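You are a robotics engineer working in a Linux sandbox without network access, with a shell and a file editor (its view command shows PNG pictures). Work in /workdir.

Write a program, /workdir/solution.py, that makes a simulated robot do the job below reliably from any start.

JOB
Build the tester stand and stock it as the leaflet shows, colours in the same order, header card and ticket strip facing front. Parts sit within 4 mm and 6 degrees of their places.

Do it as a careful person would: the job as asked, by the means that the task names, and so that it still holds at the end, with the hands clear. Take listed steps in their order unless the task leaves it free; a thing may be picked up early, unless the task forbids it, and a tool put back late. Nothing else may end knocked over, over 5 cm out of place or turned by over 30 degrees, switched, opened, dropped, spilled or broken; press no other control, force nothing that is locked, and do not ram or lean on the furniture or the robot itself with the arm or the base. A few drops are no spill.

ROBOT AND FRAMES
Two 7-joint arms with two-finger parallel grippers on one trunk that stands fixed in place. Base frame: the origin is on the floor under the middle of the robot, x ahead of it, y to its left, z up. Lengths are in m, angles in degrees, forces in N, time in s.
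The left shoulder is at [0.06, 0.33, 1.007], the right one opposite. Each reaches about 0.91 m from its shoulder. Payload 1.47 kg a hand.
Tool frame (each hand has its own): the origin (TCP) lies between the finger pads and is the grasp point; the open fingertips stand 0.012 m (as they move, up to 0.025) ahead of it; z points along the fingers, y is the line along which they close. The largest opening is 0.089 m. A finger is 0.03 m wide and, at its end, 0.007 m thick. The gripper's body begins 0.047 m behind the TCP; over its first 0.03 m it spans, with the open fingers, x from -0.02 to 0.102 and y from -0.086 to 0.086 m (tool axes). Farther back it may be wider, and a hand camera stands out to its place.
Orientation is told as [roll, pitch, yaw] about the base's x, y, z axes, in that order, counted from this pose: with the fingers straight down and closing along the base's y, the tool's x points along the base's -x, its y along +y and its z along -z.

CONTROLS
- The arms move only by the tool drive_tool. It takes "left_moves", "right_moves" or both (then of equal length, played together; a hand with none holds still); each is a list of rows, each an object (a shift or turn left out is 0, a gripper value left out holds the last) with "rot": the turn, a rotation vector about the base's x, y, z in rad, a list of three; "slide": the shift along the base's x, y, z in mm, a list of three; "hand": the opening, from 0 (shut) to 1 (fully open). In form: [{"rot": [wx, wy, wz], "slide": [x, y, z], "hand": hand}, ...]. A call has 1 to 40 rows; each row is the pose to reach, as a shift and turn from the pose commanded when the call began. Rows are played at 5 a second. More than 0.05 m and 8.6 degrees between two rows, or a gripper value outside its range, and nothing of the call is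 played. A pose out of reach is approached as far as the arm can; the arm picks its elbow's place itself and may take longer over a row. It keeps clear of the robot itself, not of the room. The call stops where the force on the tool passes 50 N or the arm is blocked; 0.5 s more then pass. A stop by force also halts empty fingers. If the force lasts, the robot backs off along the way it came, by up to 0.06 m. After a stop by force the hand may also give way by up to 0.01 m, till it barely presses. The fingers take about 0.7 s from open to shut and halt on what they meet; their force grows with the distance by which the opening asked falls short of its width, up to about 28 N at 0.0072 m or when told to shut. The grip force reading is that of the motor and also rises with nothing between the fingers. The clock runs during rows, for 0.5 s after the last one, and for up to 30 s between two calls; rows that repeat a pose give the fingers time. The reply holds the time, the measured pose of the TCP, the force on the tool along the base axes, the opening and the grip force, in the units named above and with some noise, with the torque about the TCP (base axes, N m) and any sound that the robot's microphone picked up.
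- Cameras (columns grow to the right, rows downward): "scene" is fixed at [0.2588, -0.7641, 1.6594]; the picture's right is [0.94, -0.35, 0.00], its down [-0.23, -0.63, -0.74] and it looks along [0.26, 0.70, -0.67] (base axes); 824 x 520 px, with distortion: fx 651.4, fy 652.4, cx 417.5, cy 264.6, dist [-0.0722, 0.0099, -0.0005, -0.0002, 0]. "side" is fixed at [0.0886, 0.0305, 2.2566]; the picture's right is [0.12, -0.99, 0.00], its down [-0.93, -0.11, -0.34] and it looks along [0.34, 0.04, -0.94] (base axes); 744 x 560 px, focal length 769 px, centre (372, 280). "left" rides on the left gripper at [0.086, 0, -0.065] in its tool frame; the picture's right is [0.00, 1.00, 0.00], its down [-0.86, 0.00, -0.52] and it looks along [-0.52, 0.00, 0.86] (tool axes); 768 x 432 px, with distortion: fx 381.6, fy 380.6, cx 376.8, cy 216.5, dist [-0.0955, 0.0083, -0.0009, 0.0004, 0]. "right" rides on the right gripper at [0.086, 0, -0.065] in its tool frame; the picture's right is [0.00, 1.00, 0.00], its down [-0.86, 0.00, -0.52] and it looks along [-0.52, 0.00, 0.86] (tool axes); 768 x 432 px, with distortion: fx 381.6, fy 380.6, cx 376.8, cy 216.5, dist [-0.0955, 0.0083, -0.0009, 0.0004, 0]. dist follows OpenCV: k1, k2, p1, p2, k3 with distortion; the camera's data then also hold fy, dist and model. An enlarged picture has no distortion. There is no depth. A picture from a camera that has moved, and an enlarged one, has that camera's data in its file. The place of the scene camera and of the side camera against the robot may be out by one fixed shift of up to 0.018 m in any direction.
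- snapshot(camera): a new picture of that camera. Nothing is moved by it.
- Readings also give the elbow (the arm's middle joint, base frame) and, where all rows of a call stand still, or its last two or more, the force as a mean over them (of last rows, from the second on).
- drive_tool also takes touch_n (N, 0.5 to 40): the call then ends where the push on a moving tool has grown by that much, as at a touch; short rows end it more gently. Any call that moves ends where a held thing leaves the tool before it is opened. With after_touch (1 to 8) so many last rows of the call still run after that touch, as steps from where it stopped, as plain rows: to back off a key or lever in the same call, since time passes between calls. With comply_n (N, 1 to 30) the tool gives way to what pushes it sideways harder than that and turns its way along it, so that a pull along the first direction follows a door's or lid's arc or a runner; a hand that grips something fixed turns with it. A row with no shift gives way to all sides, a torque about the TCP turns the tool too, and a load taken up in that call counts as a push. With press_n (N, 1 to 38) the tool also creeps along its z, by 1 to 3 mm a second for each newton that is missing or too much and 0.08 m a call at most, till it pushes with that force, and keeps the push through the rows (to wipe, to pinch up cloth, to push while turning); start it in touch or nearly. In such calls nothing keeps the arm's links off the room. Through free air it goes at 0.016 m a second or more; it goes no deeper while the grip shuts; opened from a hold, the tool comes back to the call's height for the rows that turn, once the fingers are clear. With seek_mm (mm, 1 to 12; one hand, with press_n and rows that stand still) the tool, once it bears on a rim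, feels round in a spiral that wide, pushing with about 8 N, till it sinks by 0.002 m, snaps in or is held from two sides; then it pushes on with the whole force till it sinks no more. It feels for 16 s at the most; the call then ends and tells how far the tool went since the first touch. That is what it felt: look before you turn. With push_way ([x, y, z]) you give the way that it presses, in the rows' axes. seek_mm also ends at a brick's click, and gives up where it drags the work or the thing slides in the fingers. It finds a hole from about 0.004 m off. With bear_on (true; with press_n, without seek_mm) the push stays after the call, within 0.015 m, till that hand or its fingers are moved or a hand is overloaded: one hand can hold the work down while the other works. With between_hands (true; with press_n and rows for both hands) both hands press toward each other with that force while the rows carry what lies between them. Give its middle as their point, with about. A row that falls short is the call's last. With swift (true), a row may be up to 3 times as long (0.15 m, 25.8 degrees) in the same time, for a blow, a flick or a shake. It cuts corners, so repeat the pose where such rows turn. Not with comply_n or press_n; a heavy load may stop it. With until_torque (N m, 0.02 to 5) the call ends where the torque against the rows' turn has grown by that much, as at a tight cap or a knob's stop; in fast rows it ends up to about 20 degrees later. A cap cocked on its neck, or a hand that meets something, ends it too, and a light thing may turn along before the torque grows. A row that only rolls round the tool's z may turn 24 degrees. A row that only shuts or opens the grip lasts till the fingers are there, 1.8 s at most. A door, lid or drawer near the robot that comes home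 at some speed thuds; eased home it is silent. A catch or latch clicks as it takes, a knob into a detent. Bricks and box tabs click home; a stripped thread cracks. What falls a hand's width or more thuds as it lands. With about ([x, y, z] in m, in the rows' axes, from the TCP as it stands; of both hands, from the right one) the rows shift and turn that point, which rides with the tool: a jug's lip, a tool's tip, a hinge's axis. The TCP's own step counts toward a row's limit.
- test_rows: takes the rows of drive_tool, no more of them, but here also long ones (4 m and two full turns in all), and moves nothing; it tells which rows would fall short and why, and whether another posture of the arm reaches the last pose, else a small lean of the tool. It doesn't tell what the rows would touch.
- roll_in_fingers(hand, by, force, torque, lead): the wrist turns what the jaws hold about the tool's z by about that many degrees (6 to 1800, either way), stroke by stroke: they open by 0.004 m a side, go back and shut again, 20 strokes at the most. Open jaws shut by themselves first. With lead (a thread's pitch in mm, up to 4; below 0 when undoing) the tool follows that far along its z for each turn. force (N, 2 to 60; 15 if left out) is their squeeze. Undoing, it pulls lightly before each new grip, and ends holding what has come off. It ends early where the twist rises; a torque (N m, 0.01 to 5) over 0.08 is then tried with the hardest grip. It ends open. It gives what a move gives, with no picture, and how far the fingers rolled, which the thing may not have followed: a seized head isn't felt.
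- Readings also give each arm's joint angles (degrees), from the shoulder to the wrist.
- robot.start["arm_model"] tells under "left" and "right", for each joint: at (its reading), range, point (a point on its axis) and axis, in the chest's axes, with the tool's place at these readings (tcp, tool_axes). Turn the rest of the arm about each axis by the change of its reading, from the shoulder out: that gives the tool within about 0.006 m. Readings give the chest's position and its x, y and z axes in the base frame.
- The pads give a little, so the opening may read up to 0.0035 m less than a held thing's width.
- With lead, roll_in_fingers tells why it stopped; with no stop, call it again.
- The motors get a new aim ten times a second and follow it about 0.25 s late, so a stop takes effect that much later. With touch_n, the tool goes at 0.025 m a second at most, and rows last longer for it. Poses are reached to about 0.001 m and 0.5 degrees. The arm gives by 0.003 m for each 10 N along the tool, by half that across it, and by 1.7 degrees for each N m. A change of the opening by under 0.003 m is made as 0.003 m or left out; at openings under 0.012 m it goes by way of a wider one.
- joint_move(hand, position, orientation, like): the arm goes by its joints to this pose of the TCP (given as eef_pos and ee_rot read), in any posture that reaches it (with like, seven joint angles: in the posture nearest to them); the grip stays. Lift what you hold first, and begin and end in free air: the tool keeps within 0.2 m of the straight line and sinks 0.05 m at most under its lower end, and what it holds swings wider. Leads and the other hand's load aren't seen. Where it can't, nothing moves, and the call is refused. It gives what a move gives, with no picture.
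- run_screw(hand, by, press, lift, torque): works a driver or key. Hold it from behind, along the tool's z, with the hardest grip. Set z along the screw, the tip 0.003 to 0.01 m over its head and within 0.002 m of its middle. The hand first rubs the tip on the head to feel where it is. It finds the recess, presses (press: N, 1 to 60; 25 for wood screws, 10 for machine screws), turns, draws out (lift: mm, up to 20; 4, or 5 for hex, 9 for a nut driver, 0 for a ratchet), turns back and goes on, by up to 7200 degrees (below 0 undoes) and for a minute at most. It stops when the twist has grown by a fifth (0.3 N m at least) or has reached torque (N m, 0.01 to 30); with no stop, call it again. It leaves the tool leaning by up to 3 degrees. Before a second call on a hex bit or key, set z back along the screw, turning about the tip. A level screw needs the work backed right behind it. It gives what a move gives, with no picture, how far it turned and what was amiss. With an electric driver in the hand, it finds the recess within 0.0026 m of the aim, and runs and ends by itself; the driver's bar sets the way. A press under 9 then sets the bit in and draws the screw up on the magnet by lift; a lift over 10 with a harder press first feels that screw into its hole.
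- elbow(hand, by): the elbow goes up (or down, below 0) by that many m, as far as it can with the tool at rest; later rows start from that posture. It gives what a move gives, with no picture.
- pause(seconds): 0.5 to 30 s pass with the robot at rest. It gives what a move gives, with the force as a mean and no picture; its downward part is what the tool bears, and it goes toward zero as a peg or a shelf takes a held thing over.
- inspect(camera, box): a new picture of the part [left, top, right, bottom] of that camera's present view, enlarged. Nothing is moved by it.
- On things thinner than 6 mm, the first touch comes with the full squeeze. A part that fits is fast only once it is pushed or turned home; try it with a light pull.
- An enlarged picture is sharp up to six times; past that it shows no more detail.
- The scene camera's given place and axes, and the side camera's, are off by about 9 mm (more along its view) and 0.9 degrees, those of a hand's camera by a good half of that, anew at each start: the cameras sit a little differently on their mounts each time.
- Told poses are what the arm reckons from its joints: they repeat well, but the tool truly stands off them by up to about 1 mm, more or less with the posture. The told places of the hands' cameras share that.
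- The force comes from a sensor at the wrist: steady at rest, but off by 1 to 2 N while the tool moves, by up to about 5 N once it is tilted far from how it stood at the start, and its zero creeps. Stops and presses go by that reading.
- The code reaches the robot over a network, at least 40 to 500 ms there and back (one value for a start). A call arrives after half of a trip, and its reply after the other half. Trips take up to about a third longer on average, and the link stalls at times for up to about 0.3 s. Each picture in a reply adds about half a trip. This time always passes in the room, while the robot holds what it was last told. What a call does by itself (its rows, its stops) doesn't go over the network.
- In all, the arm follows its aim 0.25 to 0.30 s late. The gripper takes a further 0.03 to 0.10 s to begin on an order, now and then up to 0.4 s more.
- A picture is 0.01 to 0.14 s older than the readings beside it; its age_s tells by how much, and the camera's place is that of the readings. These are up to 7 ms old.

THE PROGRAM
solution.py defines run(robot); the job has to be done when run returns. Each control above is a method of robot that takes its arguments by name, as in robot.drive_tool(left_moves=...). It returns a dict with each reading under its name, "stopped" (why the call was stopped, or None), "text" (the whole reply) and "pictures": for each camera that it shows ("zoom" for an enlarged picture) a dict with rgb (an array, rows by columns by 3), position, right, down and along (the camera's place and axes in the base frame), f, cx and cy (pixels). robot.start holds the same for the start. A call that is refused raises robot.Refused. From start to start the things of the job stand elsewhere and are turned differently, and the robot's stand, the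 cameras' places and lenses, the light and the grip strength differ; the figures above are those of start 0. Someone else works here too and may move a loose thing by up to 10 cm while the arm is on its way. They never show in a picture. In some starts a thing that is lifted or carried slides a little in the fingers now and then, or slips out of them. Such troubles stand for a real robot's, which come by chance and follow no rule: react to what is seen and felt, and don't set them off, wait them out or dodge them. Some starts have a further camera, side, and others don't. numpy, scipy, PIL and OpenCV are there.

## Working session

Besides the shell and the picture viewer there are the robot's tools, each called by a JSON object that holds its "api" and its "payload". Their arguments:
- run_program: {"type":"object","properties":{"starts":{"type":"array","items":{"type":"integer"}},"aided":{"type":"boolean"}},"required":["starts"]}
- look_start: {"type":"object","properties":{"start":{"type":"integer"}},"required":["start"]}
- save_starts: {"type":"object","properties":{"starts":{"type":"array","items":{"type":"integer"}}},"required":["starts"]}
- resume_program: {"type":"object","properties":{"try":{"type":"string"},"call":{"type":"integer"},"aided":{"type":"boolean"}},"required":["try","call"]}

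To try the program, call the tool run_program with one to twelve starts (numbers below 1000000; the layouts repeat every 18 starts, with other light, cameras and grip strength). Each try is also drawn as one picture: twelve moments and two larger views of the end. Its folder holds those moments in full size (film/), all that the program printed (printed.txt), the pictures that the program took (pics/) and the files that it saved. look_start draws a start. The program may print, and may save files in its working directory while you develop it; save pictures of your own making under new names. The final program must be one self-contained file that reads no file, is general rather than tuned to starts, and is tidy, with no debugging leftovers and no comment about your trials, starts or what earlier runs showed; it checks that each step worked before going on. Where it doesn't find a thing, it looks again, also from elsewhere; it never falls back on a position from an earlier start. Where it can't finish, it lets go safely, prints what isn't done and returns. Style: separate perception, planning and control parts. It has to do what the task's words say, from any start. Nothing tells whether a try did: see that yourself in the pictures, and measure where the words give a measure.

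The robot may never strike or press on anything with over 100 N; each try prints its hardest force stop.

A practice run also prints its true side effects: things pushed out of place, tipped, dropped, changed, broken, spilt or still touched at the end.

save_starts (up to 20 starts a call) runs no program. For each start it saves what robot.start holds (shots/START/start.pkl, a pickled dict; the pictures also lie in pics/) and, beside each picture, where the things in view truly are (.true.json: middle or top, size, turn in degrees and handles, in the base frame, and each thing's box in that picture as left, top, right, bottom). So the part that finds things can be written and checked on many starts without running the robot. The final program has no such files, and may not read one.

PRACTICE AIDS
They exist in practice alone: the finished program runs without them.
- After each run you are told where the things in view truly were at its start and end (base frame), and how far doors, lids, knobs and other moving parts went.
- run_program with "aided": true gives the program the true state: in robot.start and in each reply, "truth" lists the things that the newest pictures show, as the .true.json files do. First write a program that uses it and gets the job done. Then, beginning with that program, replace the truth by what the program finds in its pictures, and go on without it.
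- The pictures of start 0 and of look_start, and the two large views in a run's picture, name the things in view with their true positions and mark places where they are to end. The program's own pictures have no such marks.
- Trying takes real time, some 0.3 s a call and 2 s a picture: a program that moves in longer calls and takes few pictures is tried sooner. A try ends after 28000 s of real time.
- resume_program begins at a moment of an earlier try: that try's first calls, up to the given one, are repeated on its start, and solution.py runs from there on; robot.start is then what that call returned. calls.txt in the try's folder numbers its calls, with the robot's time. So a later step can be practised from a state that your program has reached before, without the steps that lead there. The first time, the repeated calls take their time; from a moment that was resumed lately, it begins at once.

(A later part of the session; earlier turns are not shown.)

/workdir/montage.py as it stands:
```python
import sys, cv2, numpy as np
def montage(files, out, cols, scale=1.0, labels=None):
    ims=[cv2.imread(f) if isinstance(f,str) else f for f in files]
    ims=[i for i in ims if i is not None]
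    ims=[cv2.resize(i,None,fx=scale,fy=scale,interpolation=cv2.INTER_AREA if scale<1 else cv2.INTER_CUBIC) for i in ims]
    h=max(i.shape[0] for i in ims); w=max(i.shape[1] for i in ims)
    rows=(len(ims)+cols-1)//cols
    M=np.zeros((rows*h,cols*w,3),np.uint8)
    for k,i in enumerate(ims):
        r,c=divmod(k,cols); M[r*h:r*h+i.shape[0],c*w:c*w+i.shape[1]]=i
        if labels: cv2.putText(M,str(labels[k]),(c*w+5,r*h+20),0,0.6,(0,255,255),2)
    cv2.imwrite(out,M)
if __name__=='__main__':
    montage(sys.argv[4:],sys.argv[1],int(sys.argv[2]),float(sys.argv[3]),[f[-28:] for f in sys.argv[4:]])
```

View /workdir/view/m1.png

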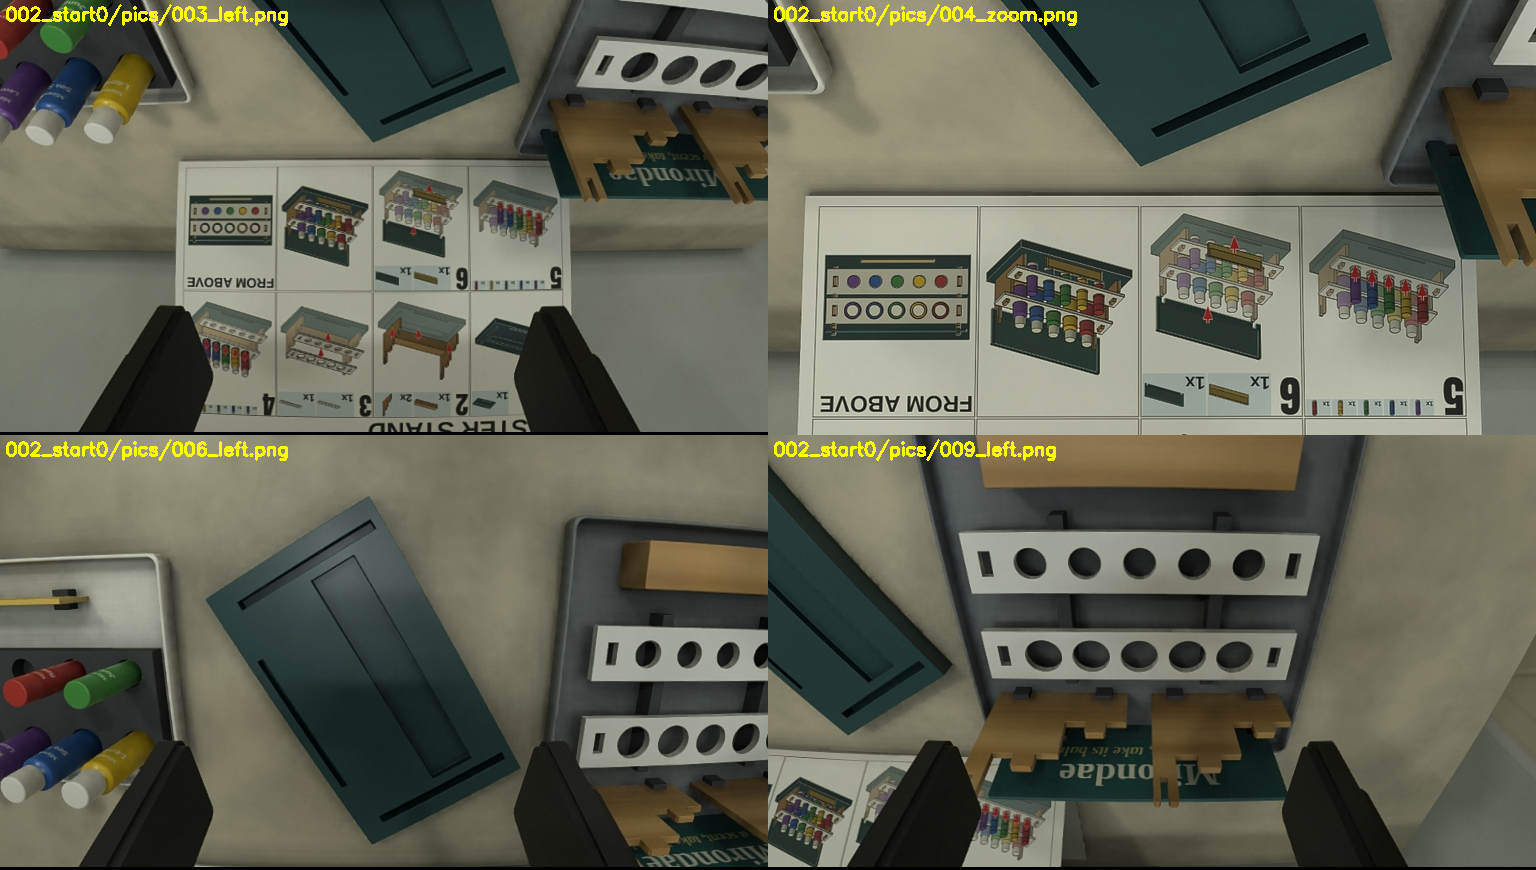

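```bash
cd /workdir; cat > dev.py <<'E'
import numpy as np, cv2, os, pickle, time, json
from scipy.spatial.transform import Rotation as Rot
R0=np.diag([-1.,1,-1])
def RR(rpy): return Rot.from_euler('xyz',rpy,degrees=True).as_matrix()@R0
def project(cam,P,distort=True):
    P=np.asarray(P,float); d=P-np.array(cam['position'])
    z=d@np.array(cam['along']); x=d@np.array(cam['right'])/z; y=d@np.array(cam['down'])/z
    if 'dist' in cam and distort:
        k1,k2,p1,p2,k3=cam['dist']; r2=x*x+y*y; g=1+k1*r2+k2*r2*r2+k3*r2**3
        x,y=x*g+2*p1*x*y+p2*(r2+2*x*x),y*g+p1*(r2+2*y*y)+2*p2*x*y
    return np.stack([cam['f']*x+cam['cx'],cam.get('fy',cam['f'])*y+cam['cy']],-1)
class Dev:
    def __init__(s,robot):
        s.robot=robot; s.r=robot.start; s.n=0; s.last={}
    def pose(s,h): return np.array(s.r[h+'_eef_pos']),RR(s.r[h+'_ee_rot'])
    def go(s,h,p,rpy,hand=None,**kw):
        p0,Ra=s.pose(h); d=np.array(p)-p0; w=Rot.from_matrix(RR(rpy)@Ra.T).as_rotvec()
        n=int(max(1,np.ceil(np.linalg.norm(d)/0.04),np.ceil(np.degrees(np.linalg.norm(w))/7)))
        rows=[dict(slide=list(d*1000*k/n),rot=list(w*k/n)) for k in range(1,n+1)]
        rows+= [dict(rows[-1])]*2
        if hand is not None:
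            for r in rows: r['hand']=hand
        s.r=s.robot.drive_tool(**{h+'_moves':rows},**kw)
        print('go',h,p,rpy,'->',s.r[h+'_eef_pos'],s.r[h+'_ee_rot'],s.r[h+'_joint angles'],s.r['stopped'])
    def save(s,name,pic,cam):
        d=dict(pic); d['tcp']=s.r.get(cam+'_eef_pos'); d['rot']=s.r.get(cam+'_ee_rot'); d['cam']=cam
        pickle.dump(d,open(f'p_{name}.pkl','wb')); cv2.imwrite(f'p_{name}.png',pic['rgb'][...,::-1])
    def snap(s,cam,name):
        r=s.robot.snapshot(camera=cam); s.last[cam]=r['pictures'][cam]; s.save(name,r['pictures'][cam],cam); return r['pictures'][cam]
    def zoom(s,cam,box,name):
        r=s.robot.inspect(camera=cam,box=[int(b) for b in box]); s.save(name,r['pictures']['zoom'],cam); return r['pictures']['zoom']
    def zoom_at(s,cam,P,name,pad=6):
        uv=project(s.last[cam],P); H,W=s.last[cam]['rgb'].shape[:2]
        lo=np.maximum(uv.min(0)-pad,0); hi=np.minimum(uv.max(0)+pad,[W,H])
        return s.zoom(cam,[*lo,*hi],name)
E
cat > solution.py <<'E'
import sys; sys.path.insert(0,'/workdir')
from dev import *
def box(c,h):
    return [[c[0]+a*h[0],c[1]+b*h[1],c[2]+d*h[2]] for a in(-1,1) for b in(-1,1) for d in(-1,1)]
def run(robot):
    D=Dev(robot)
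    D.go('left',[0.62,0.16,0.93],[0,-40,0])
    D.snap('left','leaf')
    for i in range(4):
        for j in range(2):
            D.zoom('left',[165+i*108,55+j*135,165+i*108+125,55+j*135+150],f'leaf{i}{j}')
    D.go('left',[0.60,0.44,0.95],[0,0,0])
    D.go('left',[0.60,0.44,0.86],[0,-45,0])
    D.snap('left','sides')
    D.zoom_at('left',box([0.743,0.507,0.8],[.003,.058,.058]),'sideA')
    D.zoom_at('left',box([0.742,0.375,0.8],[.003,.058,.058]),'sideB')
    D.go('left',[0.60,0.44,0.95],[0,0,0])
    D.go('left',[0.68,0.44,0.97],[0,25,0])
    D.snap('left','top')
    D.zoom_at('left',box([0.617,0.442,0.763],[.022,.118,.003]),'shelfS')
    D.zoom_at('left',box([0.689,0.442,0.763],[.022,.118,.003]),'shelfL')
    D.go('left',[0.66,0.16,0.97],[0,25,0])
    D.snap('left','plinth')
    D.go('left',[0.66,-0.1,0.97],[0,15,0])
    D.snap('left','stock')
E
```

```text
(no output)
```

{"api": "run_program", "payload": {"starts": [0], "aided": true}}

```text
start 0: the program ran to its end; ended at 18 s after 24 calls; force stops 0; side effects: none; picture: runs/003_start0/film.png
truly, at the start (base frame, m): stand plinth middle [0.645, 0.16, 0.749], turned 31.0 degrees; stand side middle [0.744, 0.507, 0.8], turned -91.0 degrees; stand side middle [0.742, 0.375, 0.8], turned -91.0 degrees; riser block middle [0.551, 0.443, 0.76], turned -91.0 degrees; small-hole shelf middle [0.617, 0.442, 0.763], turned -91.0 degrees; large-hole shelf middle [0.689, 0.442, 0.763], turned -91.0 degrees; header card middle [0.781, 0.441, 0.784], turned -91.0 degrees; ticket strip middle [0.576, -0.125, 0.76], turned -90.0 degrees; red tester bottle middle [0.579, -0.289, 0.783], turned -32.0 degrees; red lip balm middle [0.634, -0.077, 0.78], turned -90.0 degrees; yellow tester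 bottle middle [0.696, -0.029, 0.789], turned -90.0 degrees; yellow lip balm middle [0.604, -0.242, 0.778], turned 13.0 degrees; green tester bottle middle [0.696, -0.221, 0.789], turned -90.0 degrees; green lip balm middle [0.634, -0.029, 0.78], turned -90.0 degrees; blue tester bottle middle [0.696, -0.077, 0.789], turned -90.0 degrees; blue lip balm middle [0.682, -0.283, 0.774], turned 51.0 degrees
truly, at the end (base frame, m): stand plinth middle [0.645, 0.16, 0.749], turned 31.0 degrees; stand side middle [0.744, 0.507, 0.8], turned -91.0 degrees; stand side middle [0.742, 0.375, 0.8], turned -91.0 degrees; riser block middle [0.551, 0.443, 0.76], turned -91.0 degrees; small-hole shelf middle [0.617, 0.442, 0.763], turned -91.0 degrees; large-hole shelf middle [0.689, 0.442, 0.763], turned -91.0 degrees; header card middle [0.781, 0.441, 0.784], turned -91.0 degrees; ticket strip middle [0.576, -0.125, 0.76], turned -90.0 degrees; red tester bottle middle [0.579, -0.289, 0.783], turned -32.0 degrees; red lip balm middle [0.634, -0.077, 0.78], turned -90.0 degrees; yellow tester bottle middle [0.696, -0.029, 0.789], turned -90.0 degrees; yellow lip balm middle [0.604, -0.242, 0.778], turned 13.0 degrees; green tester bottle middle [0.696, -0.221, 0.789], turned -90.0 degrees; green lip balm middle [0.634, -0.029, 0.78], turned -90.0 degrees; blue tester bottle middle [0.696, -0.077, 0.789], turned -90.0 degrees; blue lip balm middle [0.682, -0.283, 0.774], turned 51.0 degrees
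go left [0.62, 0.16, 0.93] [0, -40, 0] -> [0.62, 0.1602, 0.9301] [0.2, -39.8, -0.1] [33.3, 8.9, -19.0, 127.2, -51.0, 9.2, -116.4] None
go left [0.6, 0.44, 0.95] [0, 0, 0] -> [0.6002, 0.4398, 0.9503] [-0.3, -0.2, 0.1] [-59.9, 26.9, 58.2, 98.2, -24.1, 68.5, -175.3] None
go left [0.6, 0.44, 0.86] [0, -45, 0] -> [0.5998, 0.4394, 0.8597] [0.0, -44.9, 0.1] [-19.4, 18.0, -4.7, 138.8, -43.8, -26.0, -155.6] None
go left [0.6, 0.44, 0.95] [0, 0, 0] -> [0.5995, 0.4408, 0.9501] [0.0, -0.1, -0.1] [-66.8, 34.5, 70.0, 97.4, -33.9, 72.5, -169.4] None
go left [0.68, 0.44, 0.97] [0, 25, 0] -> [0.6567, 0.4409, 0.9643] [-0.4, 17.3, 0.2] [-26.2, 63.6, 66.4, 32.6, -54.8, 117.7, -175.2] None
go left [0.66, 0.16, 0.97] [0, 25, 0] -> [0.6556, 0.3344, 0.9654] [0.2, 20.4, 0.2] [-10.1, 62.1, 45.1, 25.6, -36.3, 119.0, -171.0] None
go left [0.66, -0.1, 0.97] [0, 15, 0] -> [0.6553, 0.2167, 0.9665] [0.3, 18.5, 0.1] [2.2, 62.3, 37.0, 22.9, -27.4, 116.6, -162.5] None
```

```bash
cd /workdir/runs/003_start0; python3 - <<'E'
import sys; sys.path.insert(0,'/workdir')
import cv2
from montage import montage
ims=[cv2.imread(f'p_leaf{i}{j}.png')[::-1,::-1].copy() for j in (1,0) for i in (3,2,1,0)]
print([i.shape for i in ims])
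montage(ims[:4],'/workdir/view/m1.png',2,1); montage(ims[4:],'/workdir/view/m2.png',2,1)
montage(['p_leaf.png','p_sides.png','p_top.png','p_plinth.png'],'/workdir/view/m3.png',2,1)
E
```

```text
[(435, 768, 3), (435, 768, 3), (435, 768, 3), (435, 768, 3), (435, 768, 3), (435, 768, 3), (435, 768, 3), (435, 768, 3)]
```

View /workdir/view/m1.png

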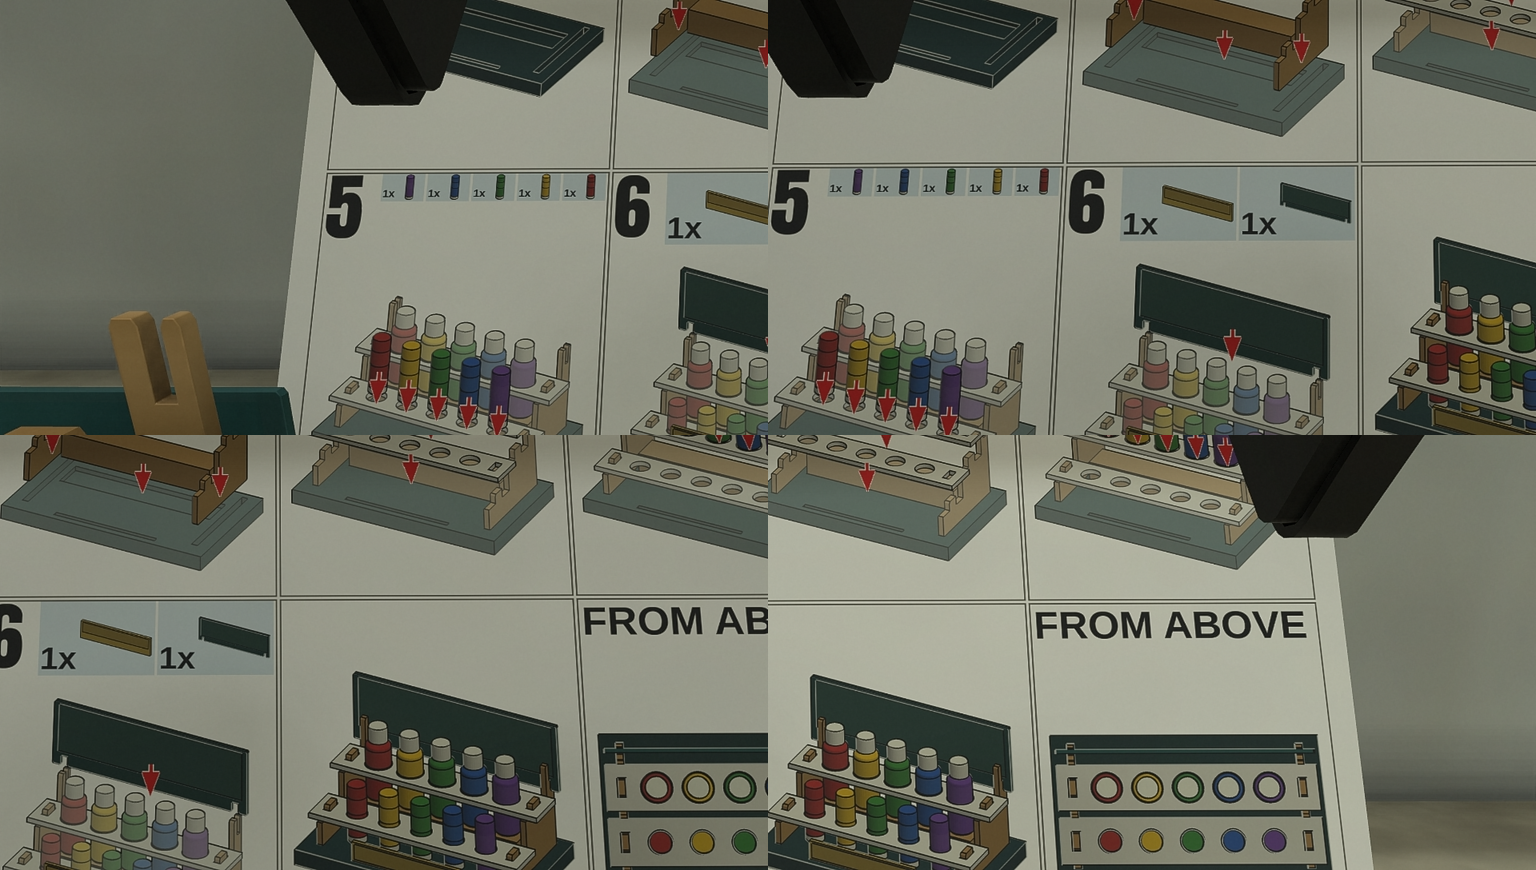

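View /workdir/view/m2.png

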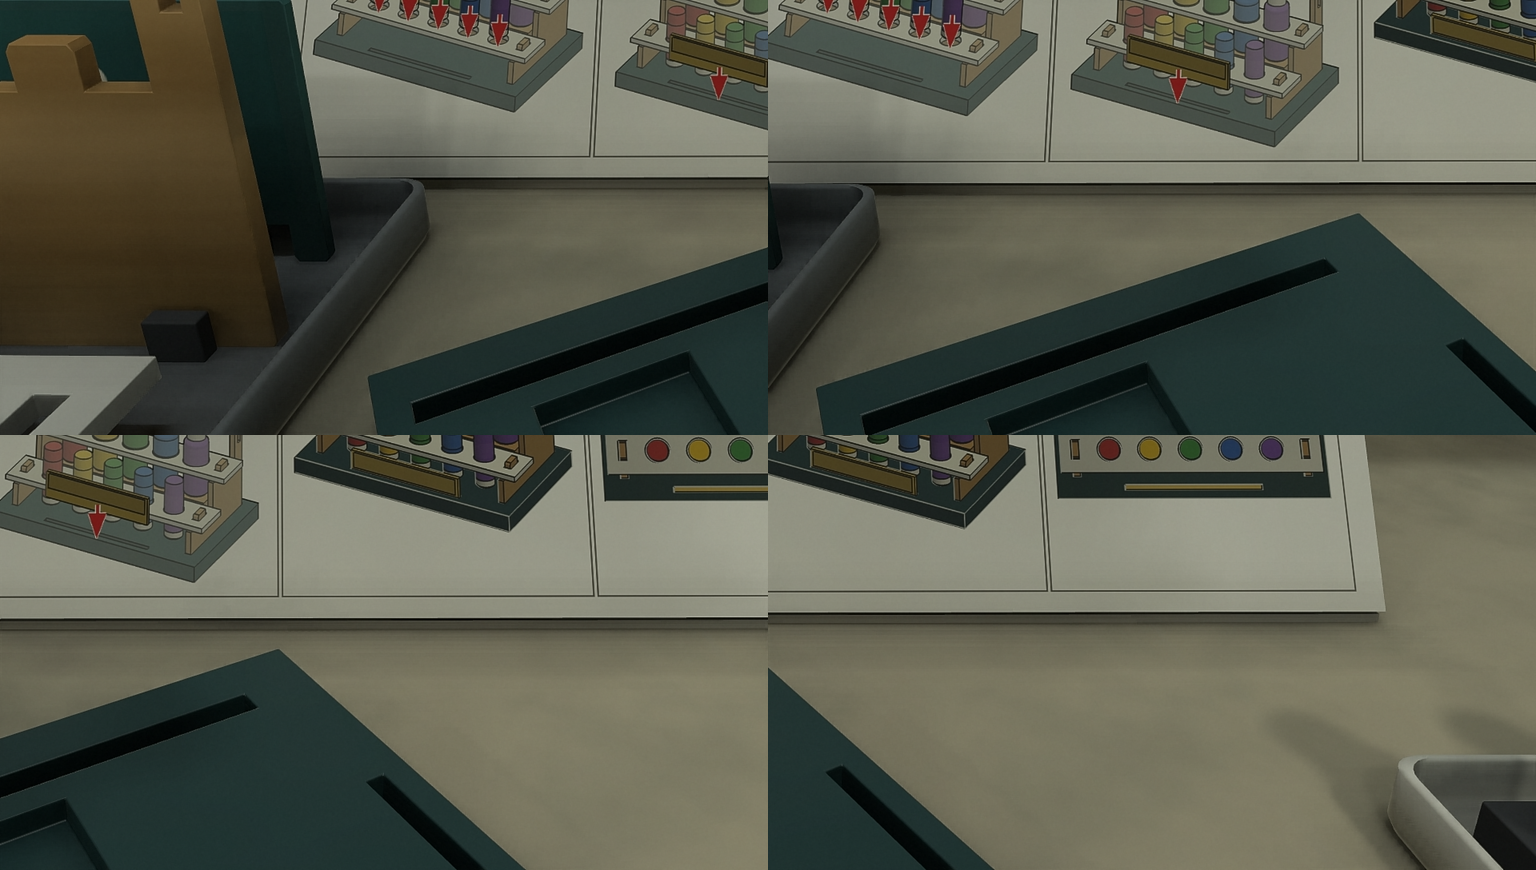

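View /workdir/view/m3.png

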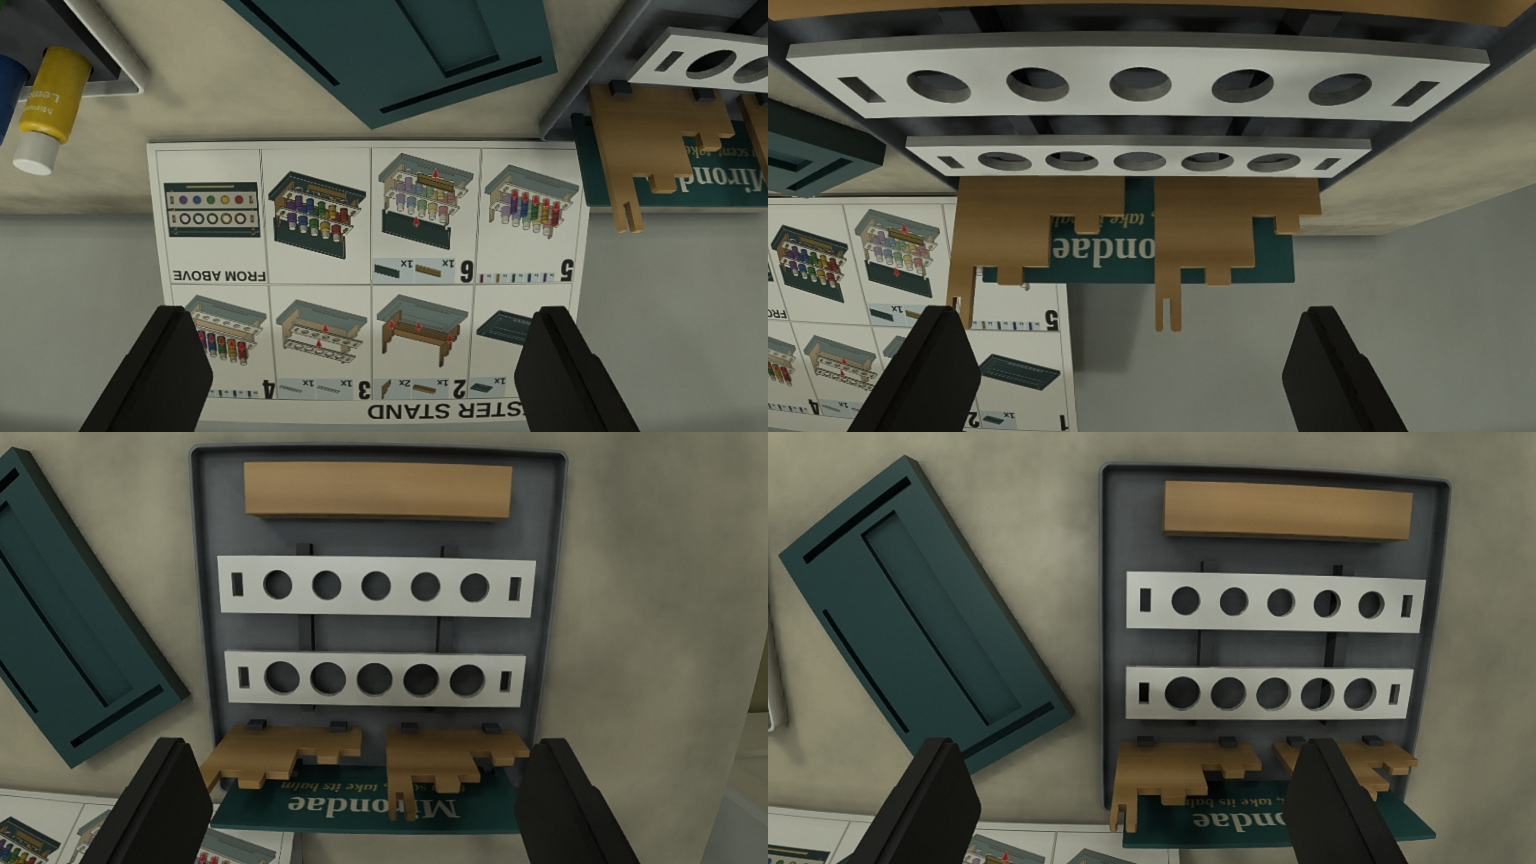

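View /workdir/runs/003_start0/film.png

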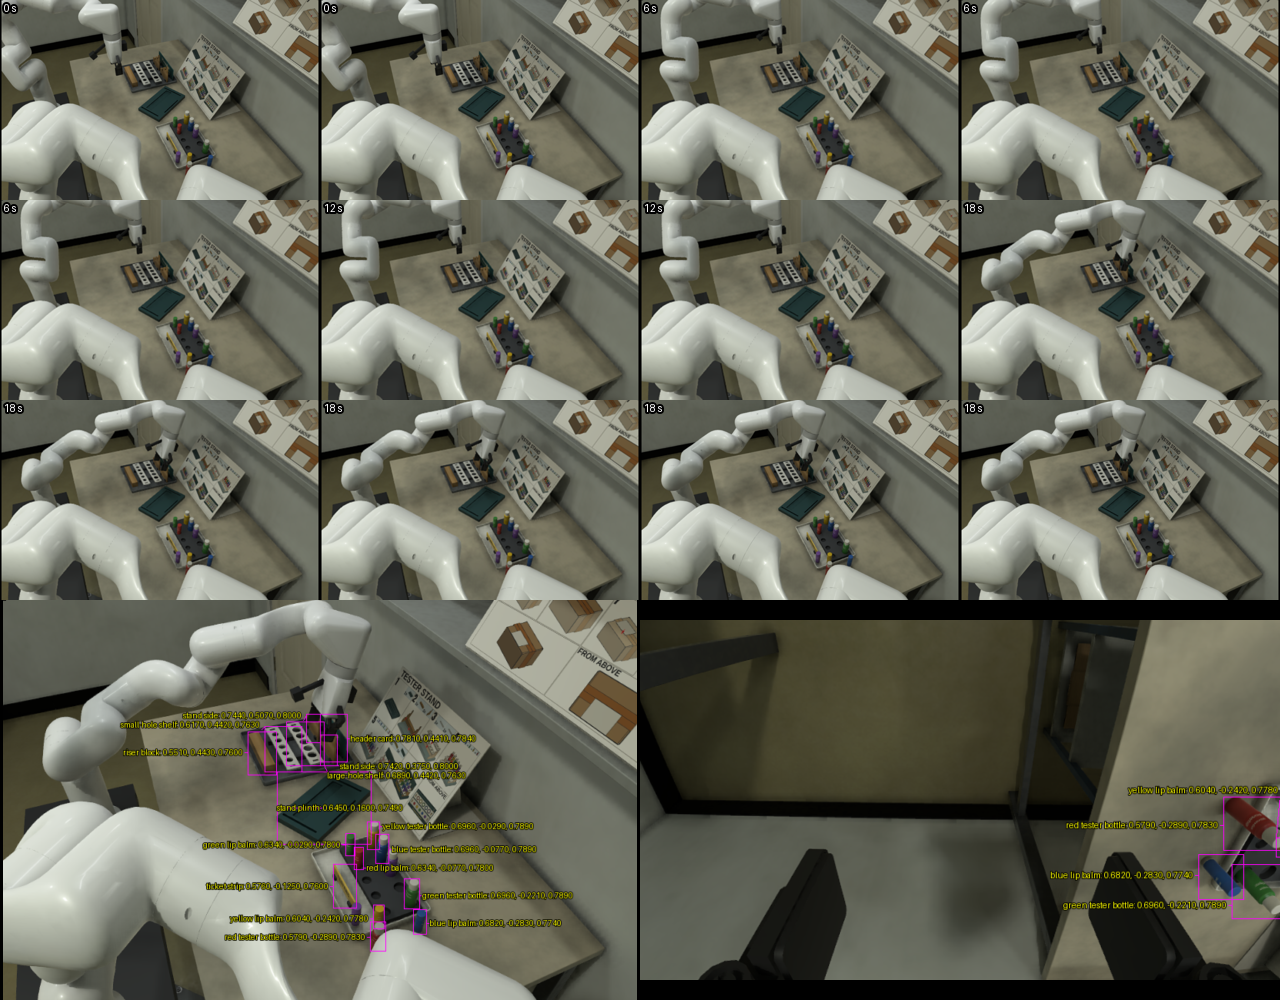

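```bash
cd /workdir/runs/003_start0; python3 ../../montage.py ../../view/m1.png 2 1 p_sideA.png p_sideB.png p_shelfS.png p_shelfL.png; python3 - <<'E'
import pickle,sys
for s in range(18):
    d=pickle.load(open(f'/workdir/shots/{s}/start.pkl','rb'))
    print(s,[(c,p['rgb'].shape[:2],p['f'],p['cx'],p['cy'],list(p.get('dist',[]))[:2]) for c,p in d['pictures'].items() if c in('left','scene')], d['left_joint angles'], d['right_joint angles'])
E
```

```text
0 [('scene', (520, 824), 651.4, 417.5, 264.6, [np.float64(-0.0722), np.float64(0.0099)]), ('left', (432, 768), 381.6, 376.8, 216.5, [np.float64(-0.0955), np.float64(0.0083)])] [38.9, -17.0, -14.9, 124.2, -4.5, 72.3, -154.0] [-13.9, 8.4, -29.4, 99.1, 4.3, 73.6, 135.8]
1 [('scene', (520, 824), 532.1, 417.5, 264.6, [np.float64(-0.0722), np.float64(0.0099)]), ('left', (432, 768), 381.6, 376.8, 216.5, [np.float64(-0.0955), np.float64(0.0083)])] [39.0, -13.7, -14.0, 126.2, -3.5, 67.1, -153.2] [76.7, -38.7, -45.7, 127.8, -26.9, 82.3, -138.1]
2 [('scene', (520, 824), 533.6, 417.5, 264.6, [np.float64(-0.0722), np.float64(0.0099)]), ('left', (432, 768), 381.6, 376.8, 216.5, [np.float64(-0.0955), np.float64(0.0083)])] [35.5, -9.1, 4.7, 112.4, 0.8, 76.6, -140.0] [64.0, -30.3, -45.5, 123.4, -21.5, 79.7, -153.3]
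3 [('scene', (520, 824), 459.9, 417.5, 264.6, [np.float64(-0.0722), np.float64(0.0099)]), ('left', (432, 768), 381.6, 376.8, 216.5, [np.float64(-0.0955), np.float64(0.0083)])] [39.9, -13.6, -13.5, 113.6, -3.3, 79.6, -152.7] [75.8, -40.2, -42.4, 122.1, -25.8, 89.9, -139.0]
4 [('scene', (520, 824), 450.9, 417.5, 264.6, [np.float64(-0.0722), np.float64(0.0099)]), ('left', (432, 768), 381.6, 376.8, 216.5, [np.float64(-0.0955), np.float64(0.0083)])] [42.7, -16.0, -5.6, 113.5, -1.6, 82.4, -142.4] [75.3, -40.8, -42.8, 124.2, -26.4, 88.4, -138.9]
5 [('scene', (520, 824), 491.3, 417.5, 264.6, [np.float64(-0.0722), np.float64(0.0099)]), ('left', (432, 768), 381.6, 376.8, 216.5, [np.float64(-0.0955), np.float64(0.0083)])] [44.8, -14.8, -6.7, 113.0, -1.7, 81.7, -141.4] [67.7, -22.7, -55.8, 116.7, -19.1, 77.2, -161.5]
6 [('scene', (520, 824), 651.4, 417.5, 264.6, [np.float64(-0.0722), np.float64(0.0099)]), ('left', (432, 768), 381.6, 376.8, 216.5, [np.float64(-0.0955), np.float64(0.0083)])] [82.9, -44.9, -44.8, 120.6, -30.0, 93.9, -134.4] [-47.1, -15.5, 9.5, 117.7, 2.6, 77.7, 141.5]
7 [('scene', (520, 824), 651.4, 417.5, 264.6, [np.float64(-0.0722), np.float64(0.0099)]), ('left', (432, 768), 381.6, 376.8, 216.5, [np.float64(-0.0955), np.float64(0.0083)])] [40.0, -10.6, -12.9, 120.8, -2.5, 69.6, -151.8] [75.8, -40.4, -42.4, 122.6, -25.9, 89.5, -138.9]
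8 [('scene', (520, 824), 590.0, 417.5, 264.6, [np.float64(-0.0722), np.float64(0.0099)]), ('left', (432, 768), 381.6, 376.8, 216.5, [np.float64(-0.0955), np.float64(0.0083)])] [40.0, -13.7, -13.7, 115.5, -3.3, 77.7, -152.6] [81.6, -29.0, -46.4, 114.4, -20.6, 86.9, -139.7]
9 [('scene', (520, 824), 442.1, 417.5, 264.6, [np.float64(-0.0722), np.float64(0.0099)]), ('left', (432, 768), 381.6, 376.8, 216.5, [np.float64(-0.0955), np.float64(0.0083)])] [31.6, -6.5, -2.7, 118.0, -0.3, 68.5, -151.0] [90.1, -34.5, -64.9, 117.8, -31.4, 80.0, -144.3]
10 [('scene', (520, 824), 644.2, 417.5, 264.6, [np.float64(-0.0722), np.float64(0.0099)]), ('left', (432, 768), 381.6, 376.8, 216.5, [np.float64(-0.0955), np.float64(0.0083)])] [29.4, 1.4, 5.3, 106.4, -0.1, 72.2, -145.3] [104.5, -35.4, -86.6, 103.8, -35.9, 80.6, -154.7]
11 [('scene', (520, 824), 651.4, 417.5, 264.6, [np.float64(-0.0722), np.float64(0.0099)]), ('left', (432, 768), 381.6, 376.8, 216.5, [np.float64(-0.0955), np.float64(0.0083)])] [44.1, -17.6, -7.3, 117.8, -2.2, 79.8, -142.5] [-56.4, -15.3, 7.3, 121.2, 2.0, 74.0, 130.1]
12 [('scene', (520, 824), 651.4, 417.5, 264.6, [np.float64(-0.0722), np.float64(0.0099)]), ('left', (432, 768), 381.6, 376.8, 216.5, [np.float64(-0.0955), np.float64(0.0083)])] [28.5, -2.2, 3.3, 113.7, 0.1, 68.5, -148.3] [-47.8, -15.3, -2.1, 118.5, -0.7, 76.8, 130.4]
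13 [('scene', (520, 824), 427.3, 417.5, 264.6, [np.float64(-0.0722), np.float64(0.0099)]), ('left', (432, 768), 381.6, 376.8, 216.5, [np.float64(-0.0955), np.float64(0.0083)])] [38.8, -16.5, -14.8, 125.0, -4.5, 71.2, -153.9] [83.6, -26.5, -48.9, 116.5, -19.9, 82.1, -139.3]
14 [('scene', (520, 824), 443.3, 417.5, 264.6, [np.float64(-0.0722), np.float64(0.0099)]), ('left', (432, 768), 381.6, 376.8, 216.5, [np.float64(-0.0955), np.float64(0.0083)])] [27.2, -4.3, 2.8, 116.9, 0.3, 67.4, -149.9] [-83.9, 38.0, 104.3, 108.7, -37.0, 83.7, -151.2]
15 [('scene', (520, 824), 651.4, 417.5, 264.6, [np.float64(-0.0722), np.float64(0.0099)]), ('left', (432, 768), 381.6, 376.8, 216.5, [np.float64(-0.0955), np.float64(0.0083)])] [26.8, -5.4, 2.5, 117.7, 0.2, 67.7, -150.7] [-12.4, -18.6, -32.9, 120.5, -10.0, 75.6, 138.6]
16 [('scene', (520, 824), 471.2, 417.5, 264.6, [np.float64(-0.0722), np.float64(0.0099)]), ('left', (432, 768), 381.6, 376.8, 216.5, [np.float64(-0.0955), np.float64(0.0083)])] [38.7, -18.7, -15.4, 124.1, -5.1, 74.0, -154.5] [77.7, -37.7, -42.9, 118.7, -24.7, 90.7, -138.9]
17 [('scene', (520, 824), 605.7, 417.5, 264.6, [np.float64(-0.0722), np.float64(0.0099)]), ('left', (432, 768), 381.6, 376.8, 216.5, [np.float64(-0.0955), np.float64(0.0083)])] [39.8, -13.5, -1.7, 114.8, -0.4, 78.7, -141.8] [75.5, -41.0, -41.6, 121.3, -25.9, 91.5, -139.1]
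```

View /workdir/view/m1.png

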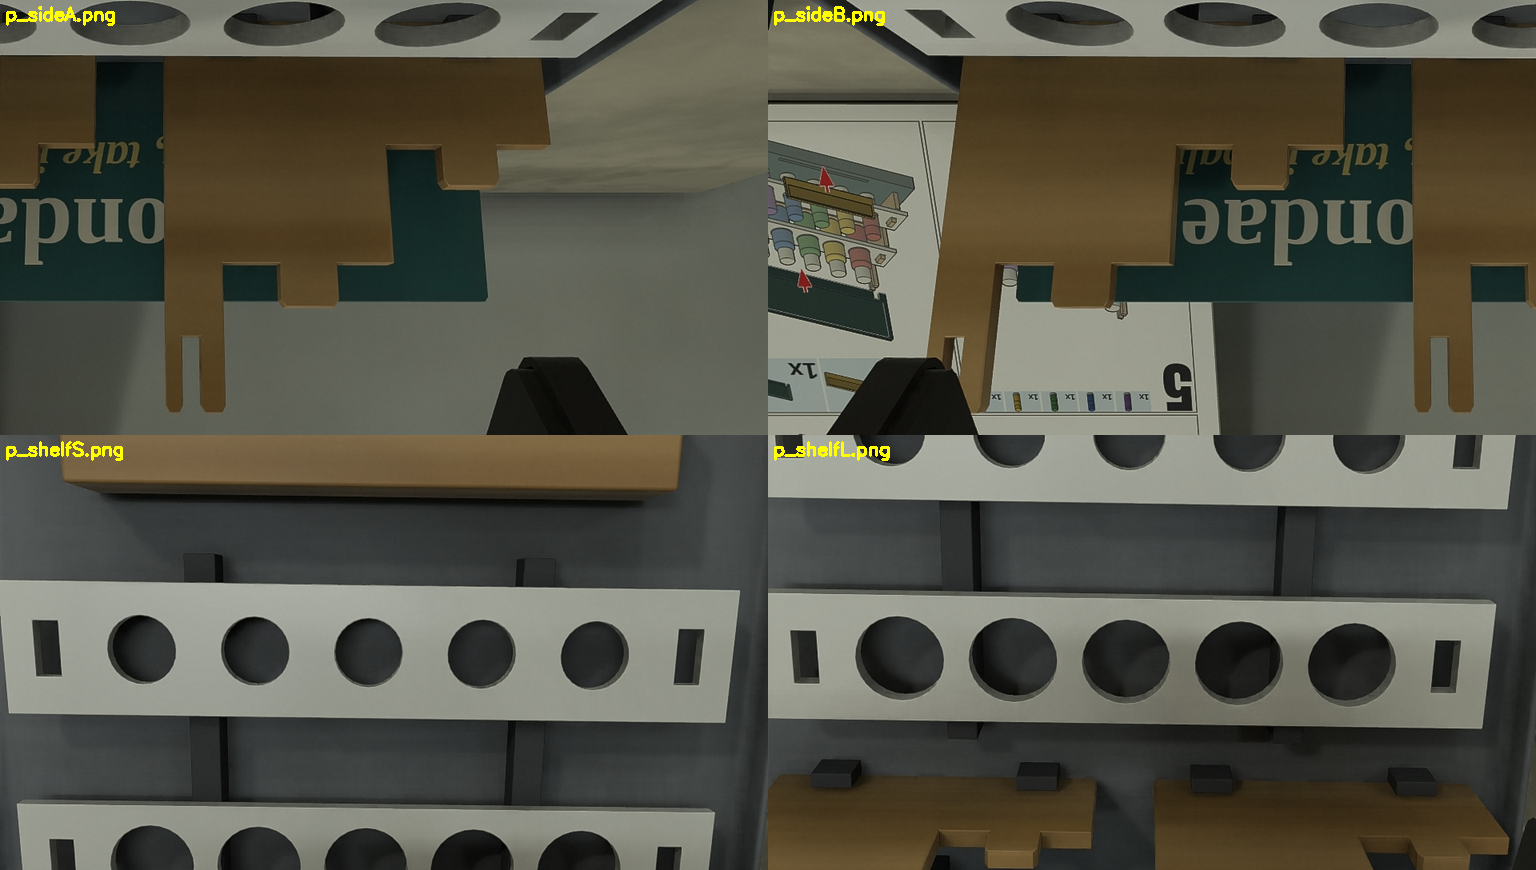

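```bash
cd /workdir; cat > solution.py <<'E'
import sys; sys.path.insert(0,'/workdir')
from dev import *
def box(c,h):
    return [[c[0]+a*h[0],c[1]+b*h[1],c[2]+d*h[2]] for a in(-1,1) for b in(-1,1) for d in(-1,1)]
def run(robot):
    D=Dev(robot)
    t0=time.time()
    # plinth from several sides (start 13)
    for k,(p,rpy) in enumerate([([0.58,0.17,0.95],[0,10,0]),([0.60,0.20,0.93],[-15,0,90]),([0.60,0.17,0.93],[0,-20,180]),([0.56,0.12,0.93],[15,0,270]),([0.50,0.17,0.90],[0,-10,180])]):
        D.go('left',p,rpy); D.snap('left',f'pl{k}')
        if k==2:
            D.zoom_at('left',box([0.608,0.168+0.07,0.758],[.072,.055,.0]),'plA')
            D.zoom_at('left',box([0.608,0.168-0.07,0.758],[.072,.055,.0]),'plB')
    print('time',time.time()-t0)
    # gripper seen by the other hand
    D.go('left',[0.45,0.12,0.95],[0,0,90],hand=1)
    D.go('right',[0.45,-0.2,1.05],[0,0,-90])
    D.go('right',[0.45,-0.12,0.95],[0,0,-90])
    print(robot.test_rows(right_moves=[dict(rot=[0,0,-3.1]),dict(rot=[0,0,-6])])['text'])
    D.go('left',[0.45,0.2,0.95],[0,0,0],hand=1)
    for k,h in enumerate([1,0.5,0.25,0]):
        D.go('left',[0.45,0.2,0.95],[0,0,0],hand=h); robot.pause(seconds=1)
        D.snap('side',f'gs{k}')
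        print(D.r['text'])
E
python3 - <<'E'
import pickle,numpy as np,sys
sys.path.insert(0,'/workdir')
from dev import *
for s in (0,1,2,3):
  d=pickle.load(open(f'/workdir/shots/{s}/start.pkl','rb'))
  for h in('left','right'):
    R=RR(d[h+'_ee_rot']); c=d['pictures'][h]
    print(s,h,R.T@(c['position']-np.array(d[h+'_eef_pos'])),R.T@c['right'],R.T@c['along'],c['f'],c['cx'],c['cy'])
E
```

```text
0 left [ 0.0868  0.0006 -0.0647] [-8.0e-04  1.0e+00 -2.3e-03] [-0.5166  0.0016  0.8562] 381.6 376.8 216.5
0 right [ 0.0868  0.0007 -0.0653] [-0.001   1.     -0.0019] [-0.5168  0.0011  0.8561] 381.6 376.8 216.5
1 left [ 8.56000442e-02  4.94002604e-05 -6.42000000e-02] [-4.53309551e-05  1.00000144e+00  5.00000000e-04] [-5.17800084e-01 -4.03731789e-04  8.55500000e-01] 381.6 376.8 216.5
1 right [ 0.0853  0.     -0.0653] [9.e-04 1.e+00 4.e-04] [-5.188e-01  1.000e-04  8.550e-01] 381.6 376.8 216.5
2 left [ 0.08648629  0.00062616 -0.06445362] [-0.00184131  1.00000025 -0.00118744] [-5.17403197e-01  1.81334669e-04  8.55708922e-01] 381.6 376.8 216.5
2 right [ 0.08681297  0.00078717 -0.06465005] [ 9.91271835e-05  9.99999350e-01 -1.24515536e-03] [-0.51819356  0.00099277  0.85529645] 381.6 376.8 216.5
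3 left [ 0.08548712  0.         -0.0647493 ] [-1.99825163e-04  1.00000000e+00  1.00348913e-04] [-5.17907826e-01 -2.00000000e-04  8.55405222e-01] 381.6 376.8 216.5
3 right [ 0.0855  0.0003 -0.0654] [3.e-04 1.e+00 8.e-04] [-5.190e-01 -6.000e-04  8.548e-01] 381.6 376.8 216.5
```

{"api": "run_program", "payload": {"starts": [13], "aided": true}}

```text
start 13: the program ran to its end; ended at 45 s after 29 calls; force stops 0; side effects: none; picture: runs/004_start13/film.png
truly, at the start (base frame, m): stand plinth middle [0.608, 0.168, 0.749], turned -93.0 degrees; stand side middle [0.732, 0.518, 0.8], turned -90.0 degrees; stand side middle [0.732, 0.386, 0.8], turned -90.0 degrees; riser block middle [0.425, 0.46, 0.756], turned -104.0 degrees; small-hole shelf middle [0.606, 0.452, 0.763], turned -90.0 degrees; large-hole shelf middle [0.678, 0.452, 0.763], turned -90.0 degrees; header card middle [0.769, 0.452, 0.784], turned -90.0 degrees; ticket strip middle [0.576, -0.125, 0.76], turned -90.0 degrees; red tester bottle middle [0.696, -0.173, 0.789], turned -90.0 degrees; red lip balm middle [0.634, -0.077, 0.78], turned -90.0 degrees; yellow tester bottle middle [0.696, -0.029, 0.789], turned -90.0 degrees; yellow lip balm middle [0.708, -0.287, 0.774], turned 167.0 degrees; green tester bottle middle [0.696, -0.221, 0.789], turned -90.0 degrees; green lip balm middle [0.634, -0.029, 0.78], turned -90.0 degrees; blue tester bottle middle [0.696, -0.077, 0.789], turned -90.0 degrees; blue lip balm middle [0.625, -0.284, 0.774], turned -132.0 degrees
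truly, at the end (base frame, m): stand plinth middle [0.608, 0.168, 0.749], turned -93.0 degrees; stand side middle [0.732, 0.518, 0.8], turned -90.0 degrees; stand side middle [0.732, 0.386, 0.8], turned -90.0 degrees; riser block middle [0.425, 0.46, 0.756], turned -104.0 degrees; small-hole shelf middle [0.606, 0.452, 0.763], turned -90.0 degrees; large-hole shelf middle [0.678, 0.452, 0.763], turned -90.0 degrees; header card middle [0.769, 0.452, 0.784], turned -90.0 degrees; ticket strip middle [0.576, -0.125, 0.76], turned -90.0 degrees; red tester bottle middle [0.696, -0.173, 0.789], turned -90.0 degrees; red lip balm middle [0.634, -0.077, 0.78], turned -90.0 degrees; yellow tester bottle middle [0.696, -0.029, 0.789], turned -90.0 degrees; yellow lip balm middle [0.708, -0.287, 0.774], turned 167.0 degrees; green tester bottle middle [0.696, -0.221, 0.789], turned -90.0 degrees; green lip balm middle [0.634, -0.029, 0.78], turned -90.0 degrees; blue tester bottle middle [0.696, -0.077, 0.789], turned -90.0 degrees; blue lip balm middle [0.625, -0.284, 0.774], turned -132.0 degrees
left_joint angles: [79.4, -18.6, -56.5, 130.0, -17.9, 61.8, -147.0]
left_elbow: [0.0911, 0.403, 1.2941]
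right_eef_pos: [0.4497, -0.1201, 0.9497]
right_ee_rot: [0.1, 0.1, -89.7]
right_wrist_force: [-0.2, 0.0, 0.0]
right_mean force: [-0.23, -0.07, 0.01]
right_torque: [0.0, -0.03, 0.0]
right_width: 0.0888
right_gripper_force: 0.1
right_joint angles: [67.4, -5.3, -38.2, 124.5, -3.7, 59.5, -59.1]
right_elbow: [0.0951, -0.3291, 1.303]
left joints allow a turn about the tool's z of: [60.0, -330.0]
chest position: [0.0002, -0.0, 1.007]
chest axes: [[1.0, 0.0, 0.0], [0.0, 1.0, 0.0], [0.0, 0.0, 1.0]]
go left [0.45, 0.2, 0.95] [0, 0, 0] -> [0.4502, 0.2, 0.9504] [-0.1, 0.1, 0.0] [79.4, -18.8, -56.6, 129.9, -17.6, 61.9, -147.3] None
t: 40.2
left_eef_pos: [0.4502, 0.2, 0.9504]
left_ee_rot: [-0.1, 0.1, 0.0]
left_wrist_force: [0.0, -0.5, 0.1]
left_mean force: [-0.11, -0.39, -0.01]
left_torque: [0.07, 0.0, 0.0]
left_width: 0.0218
left_gripper_force: 0.0
left_joint angles: [79.4, -18.8, -56.6, 129.9, -17.6, 61.9, -147.3]
left_elbow: [0.091, 0.404, 1.2938]
right_eef_pos: [0.4497, -0.1201, 0.9497]
right_ee_rot: [0.1, 0.1, -89.7]
right_wrist_force: [-0.2, -0.1, -0.1]
right_mean force: [-0.23, -0.06, 0.02]
right_torque: [0.0, -0.03, 0.0]
right_width: 0.0888
right_gripper_force: 0.1
right_joint angles: [67.4, -5.2, -38.2, 124.5, -3.7, 59.5, -59.1]
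right_elbow: [0.0951, -0.3291, 1.303]
left joints allow a turn about the tool's z of: [60.0, -330.0]
chest position: [0.0002, -0.0, 1.007]
chest axes: [[1.0, 0.0, 0.0], [0.0, 1.0, 0.0], [0.0, 0.0, 1.0]]
go left [0.45, 0.2, 0.95] [0, 0, 0] -> [0.4499, 0.2, 0.9495] [-0.1, 0.1, 0.0] [79.4, -18.7, -56.7, 130.0, -17.6, 61.7, -147.3] None
t: 43.4
left_eef_pos: [0.4499, 0.2, 0.9495]
left_ee_rot: [-0.1, 0.1, 0.0]
left_wrist_force: [0.0, -0.4, 0.1]
left_mean force: [0.01, -0.43, 0.12]
left_torque: [0.07, -0.01, 0.01]
left_width: 0.0
left_gripper_force: 20.7
left_joint angles: [79.4, -18.7, -56.7, 130.0, -17.6, 61.7, -147.3]
left_elbow: [0.091, 0.404, 1.2938]
right_eef_pos: [0.4497, -0.1201, 0.9497]
right_ee_rot: [0.1, 0.1, -89.7]
right_wrist_force: [-0.3, -0.1, 0.0]
right_mean force: [-0.24, -0.07, 0.0]
right_torque: [0.02, -0.05, 0.0]
right_width: 0.0888
right_gripper_force: 0.0
right_joint angles: [67.4, -5.3, -38.2, 124.5, -3.7, 59.5, -59.1]
right_elbow: [0.0951, -0.3291, 1.303]
left joints allow a turn about the tool's z of: [60.0, -330.0]
chest position: [0.0002, -0.0, 1.007]
chest axes: [[1.0, 0.0, 0.0], [0.0, 1.0, 0.0], [0.0, 0.0, 1.0]]
```

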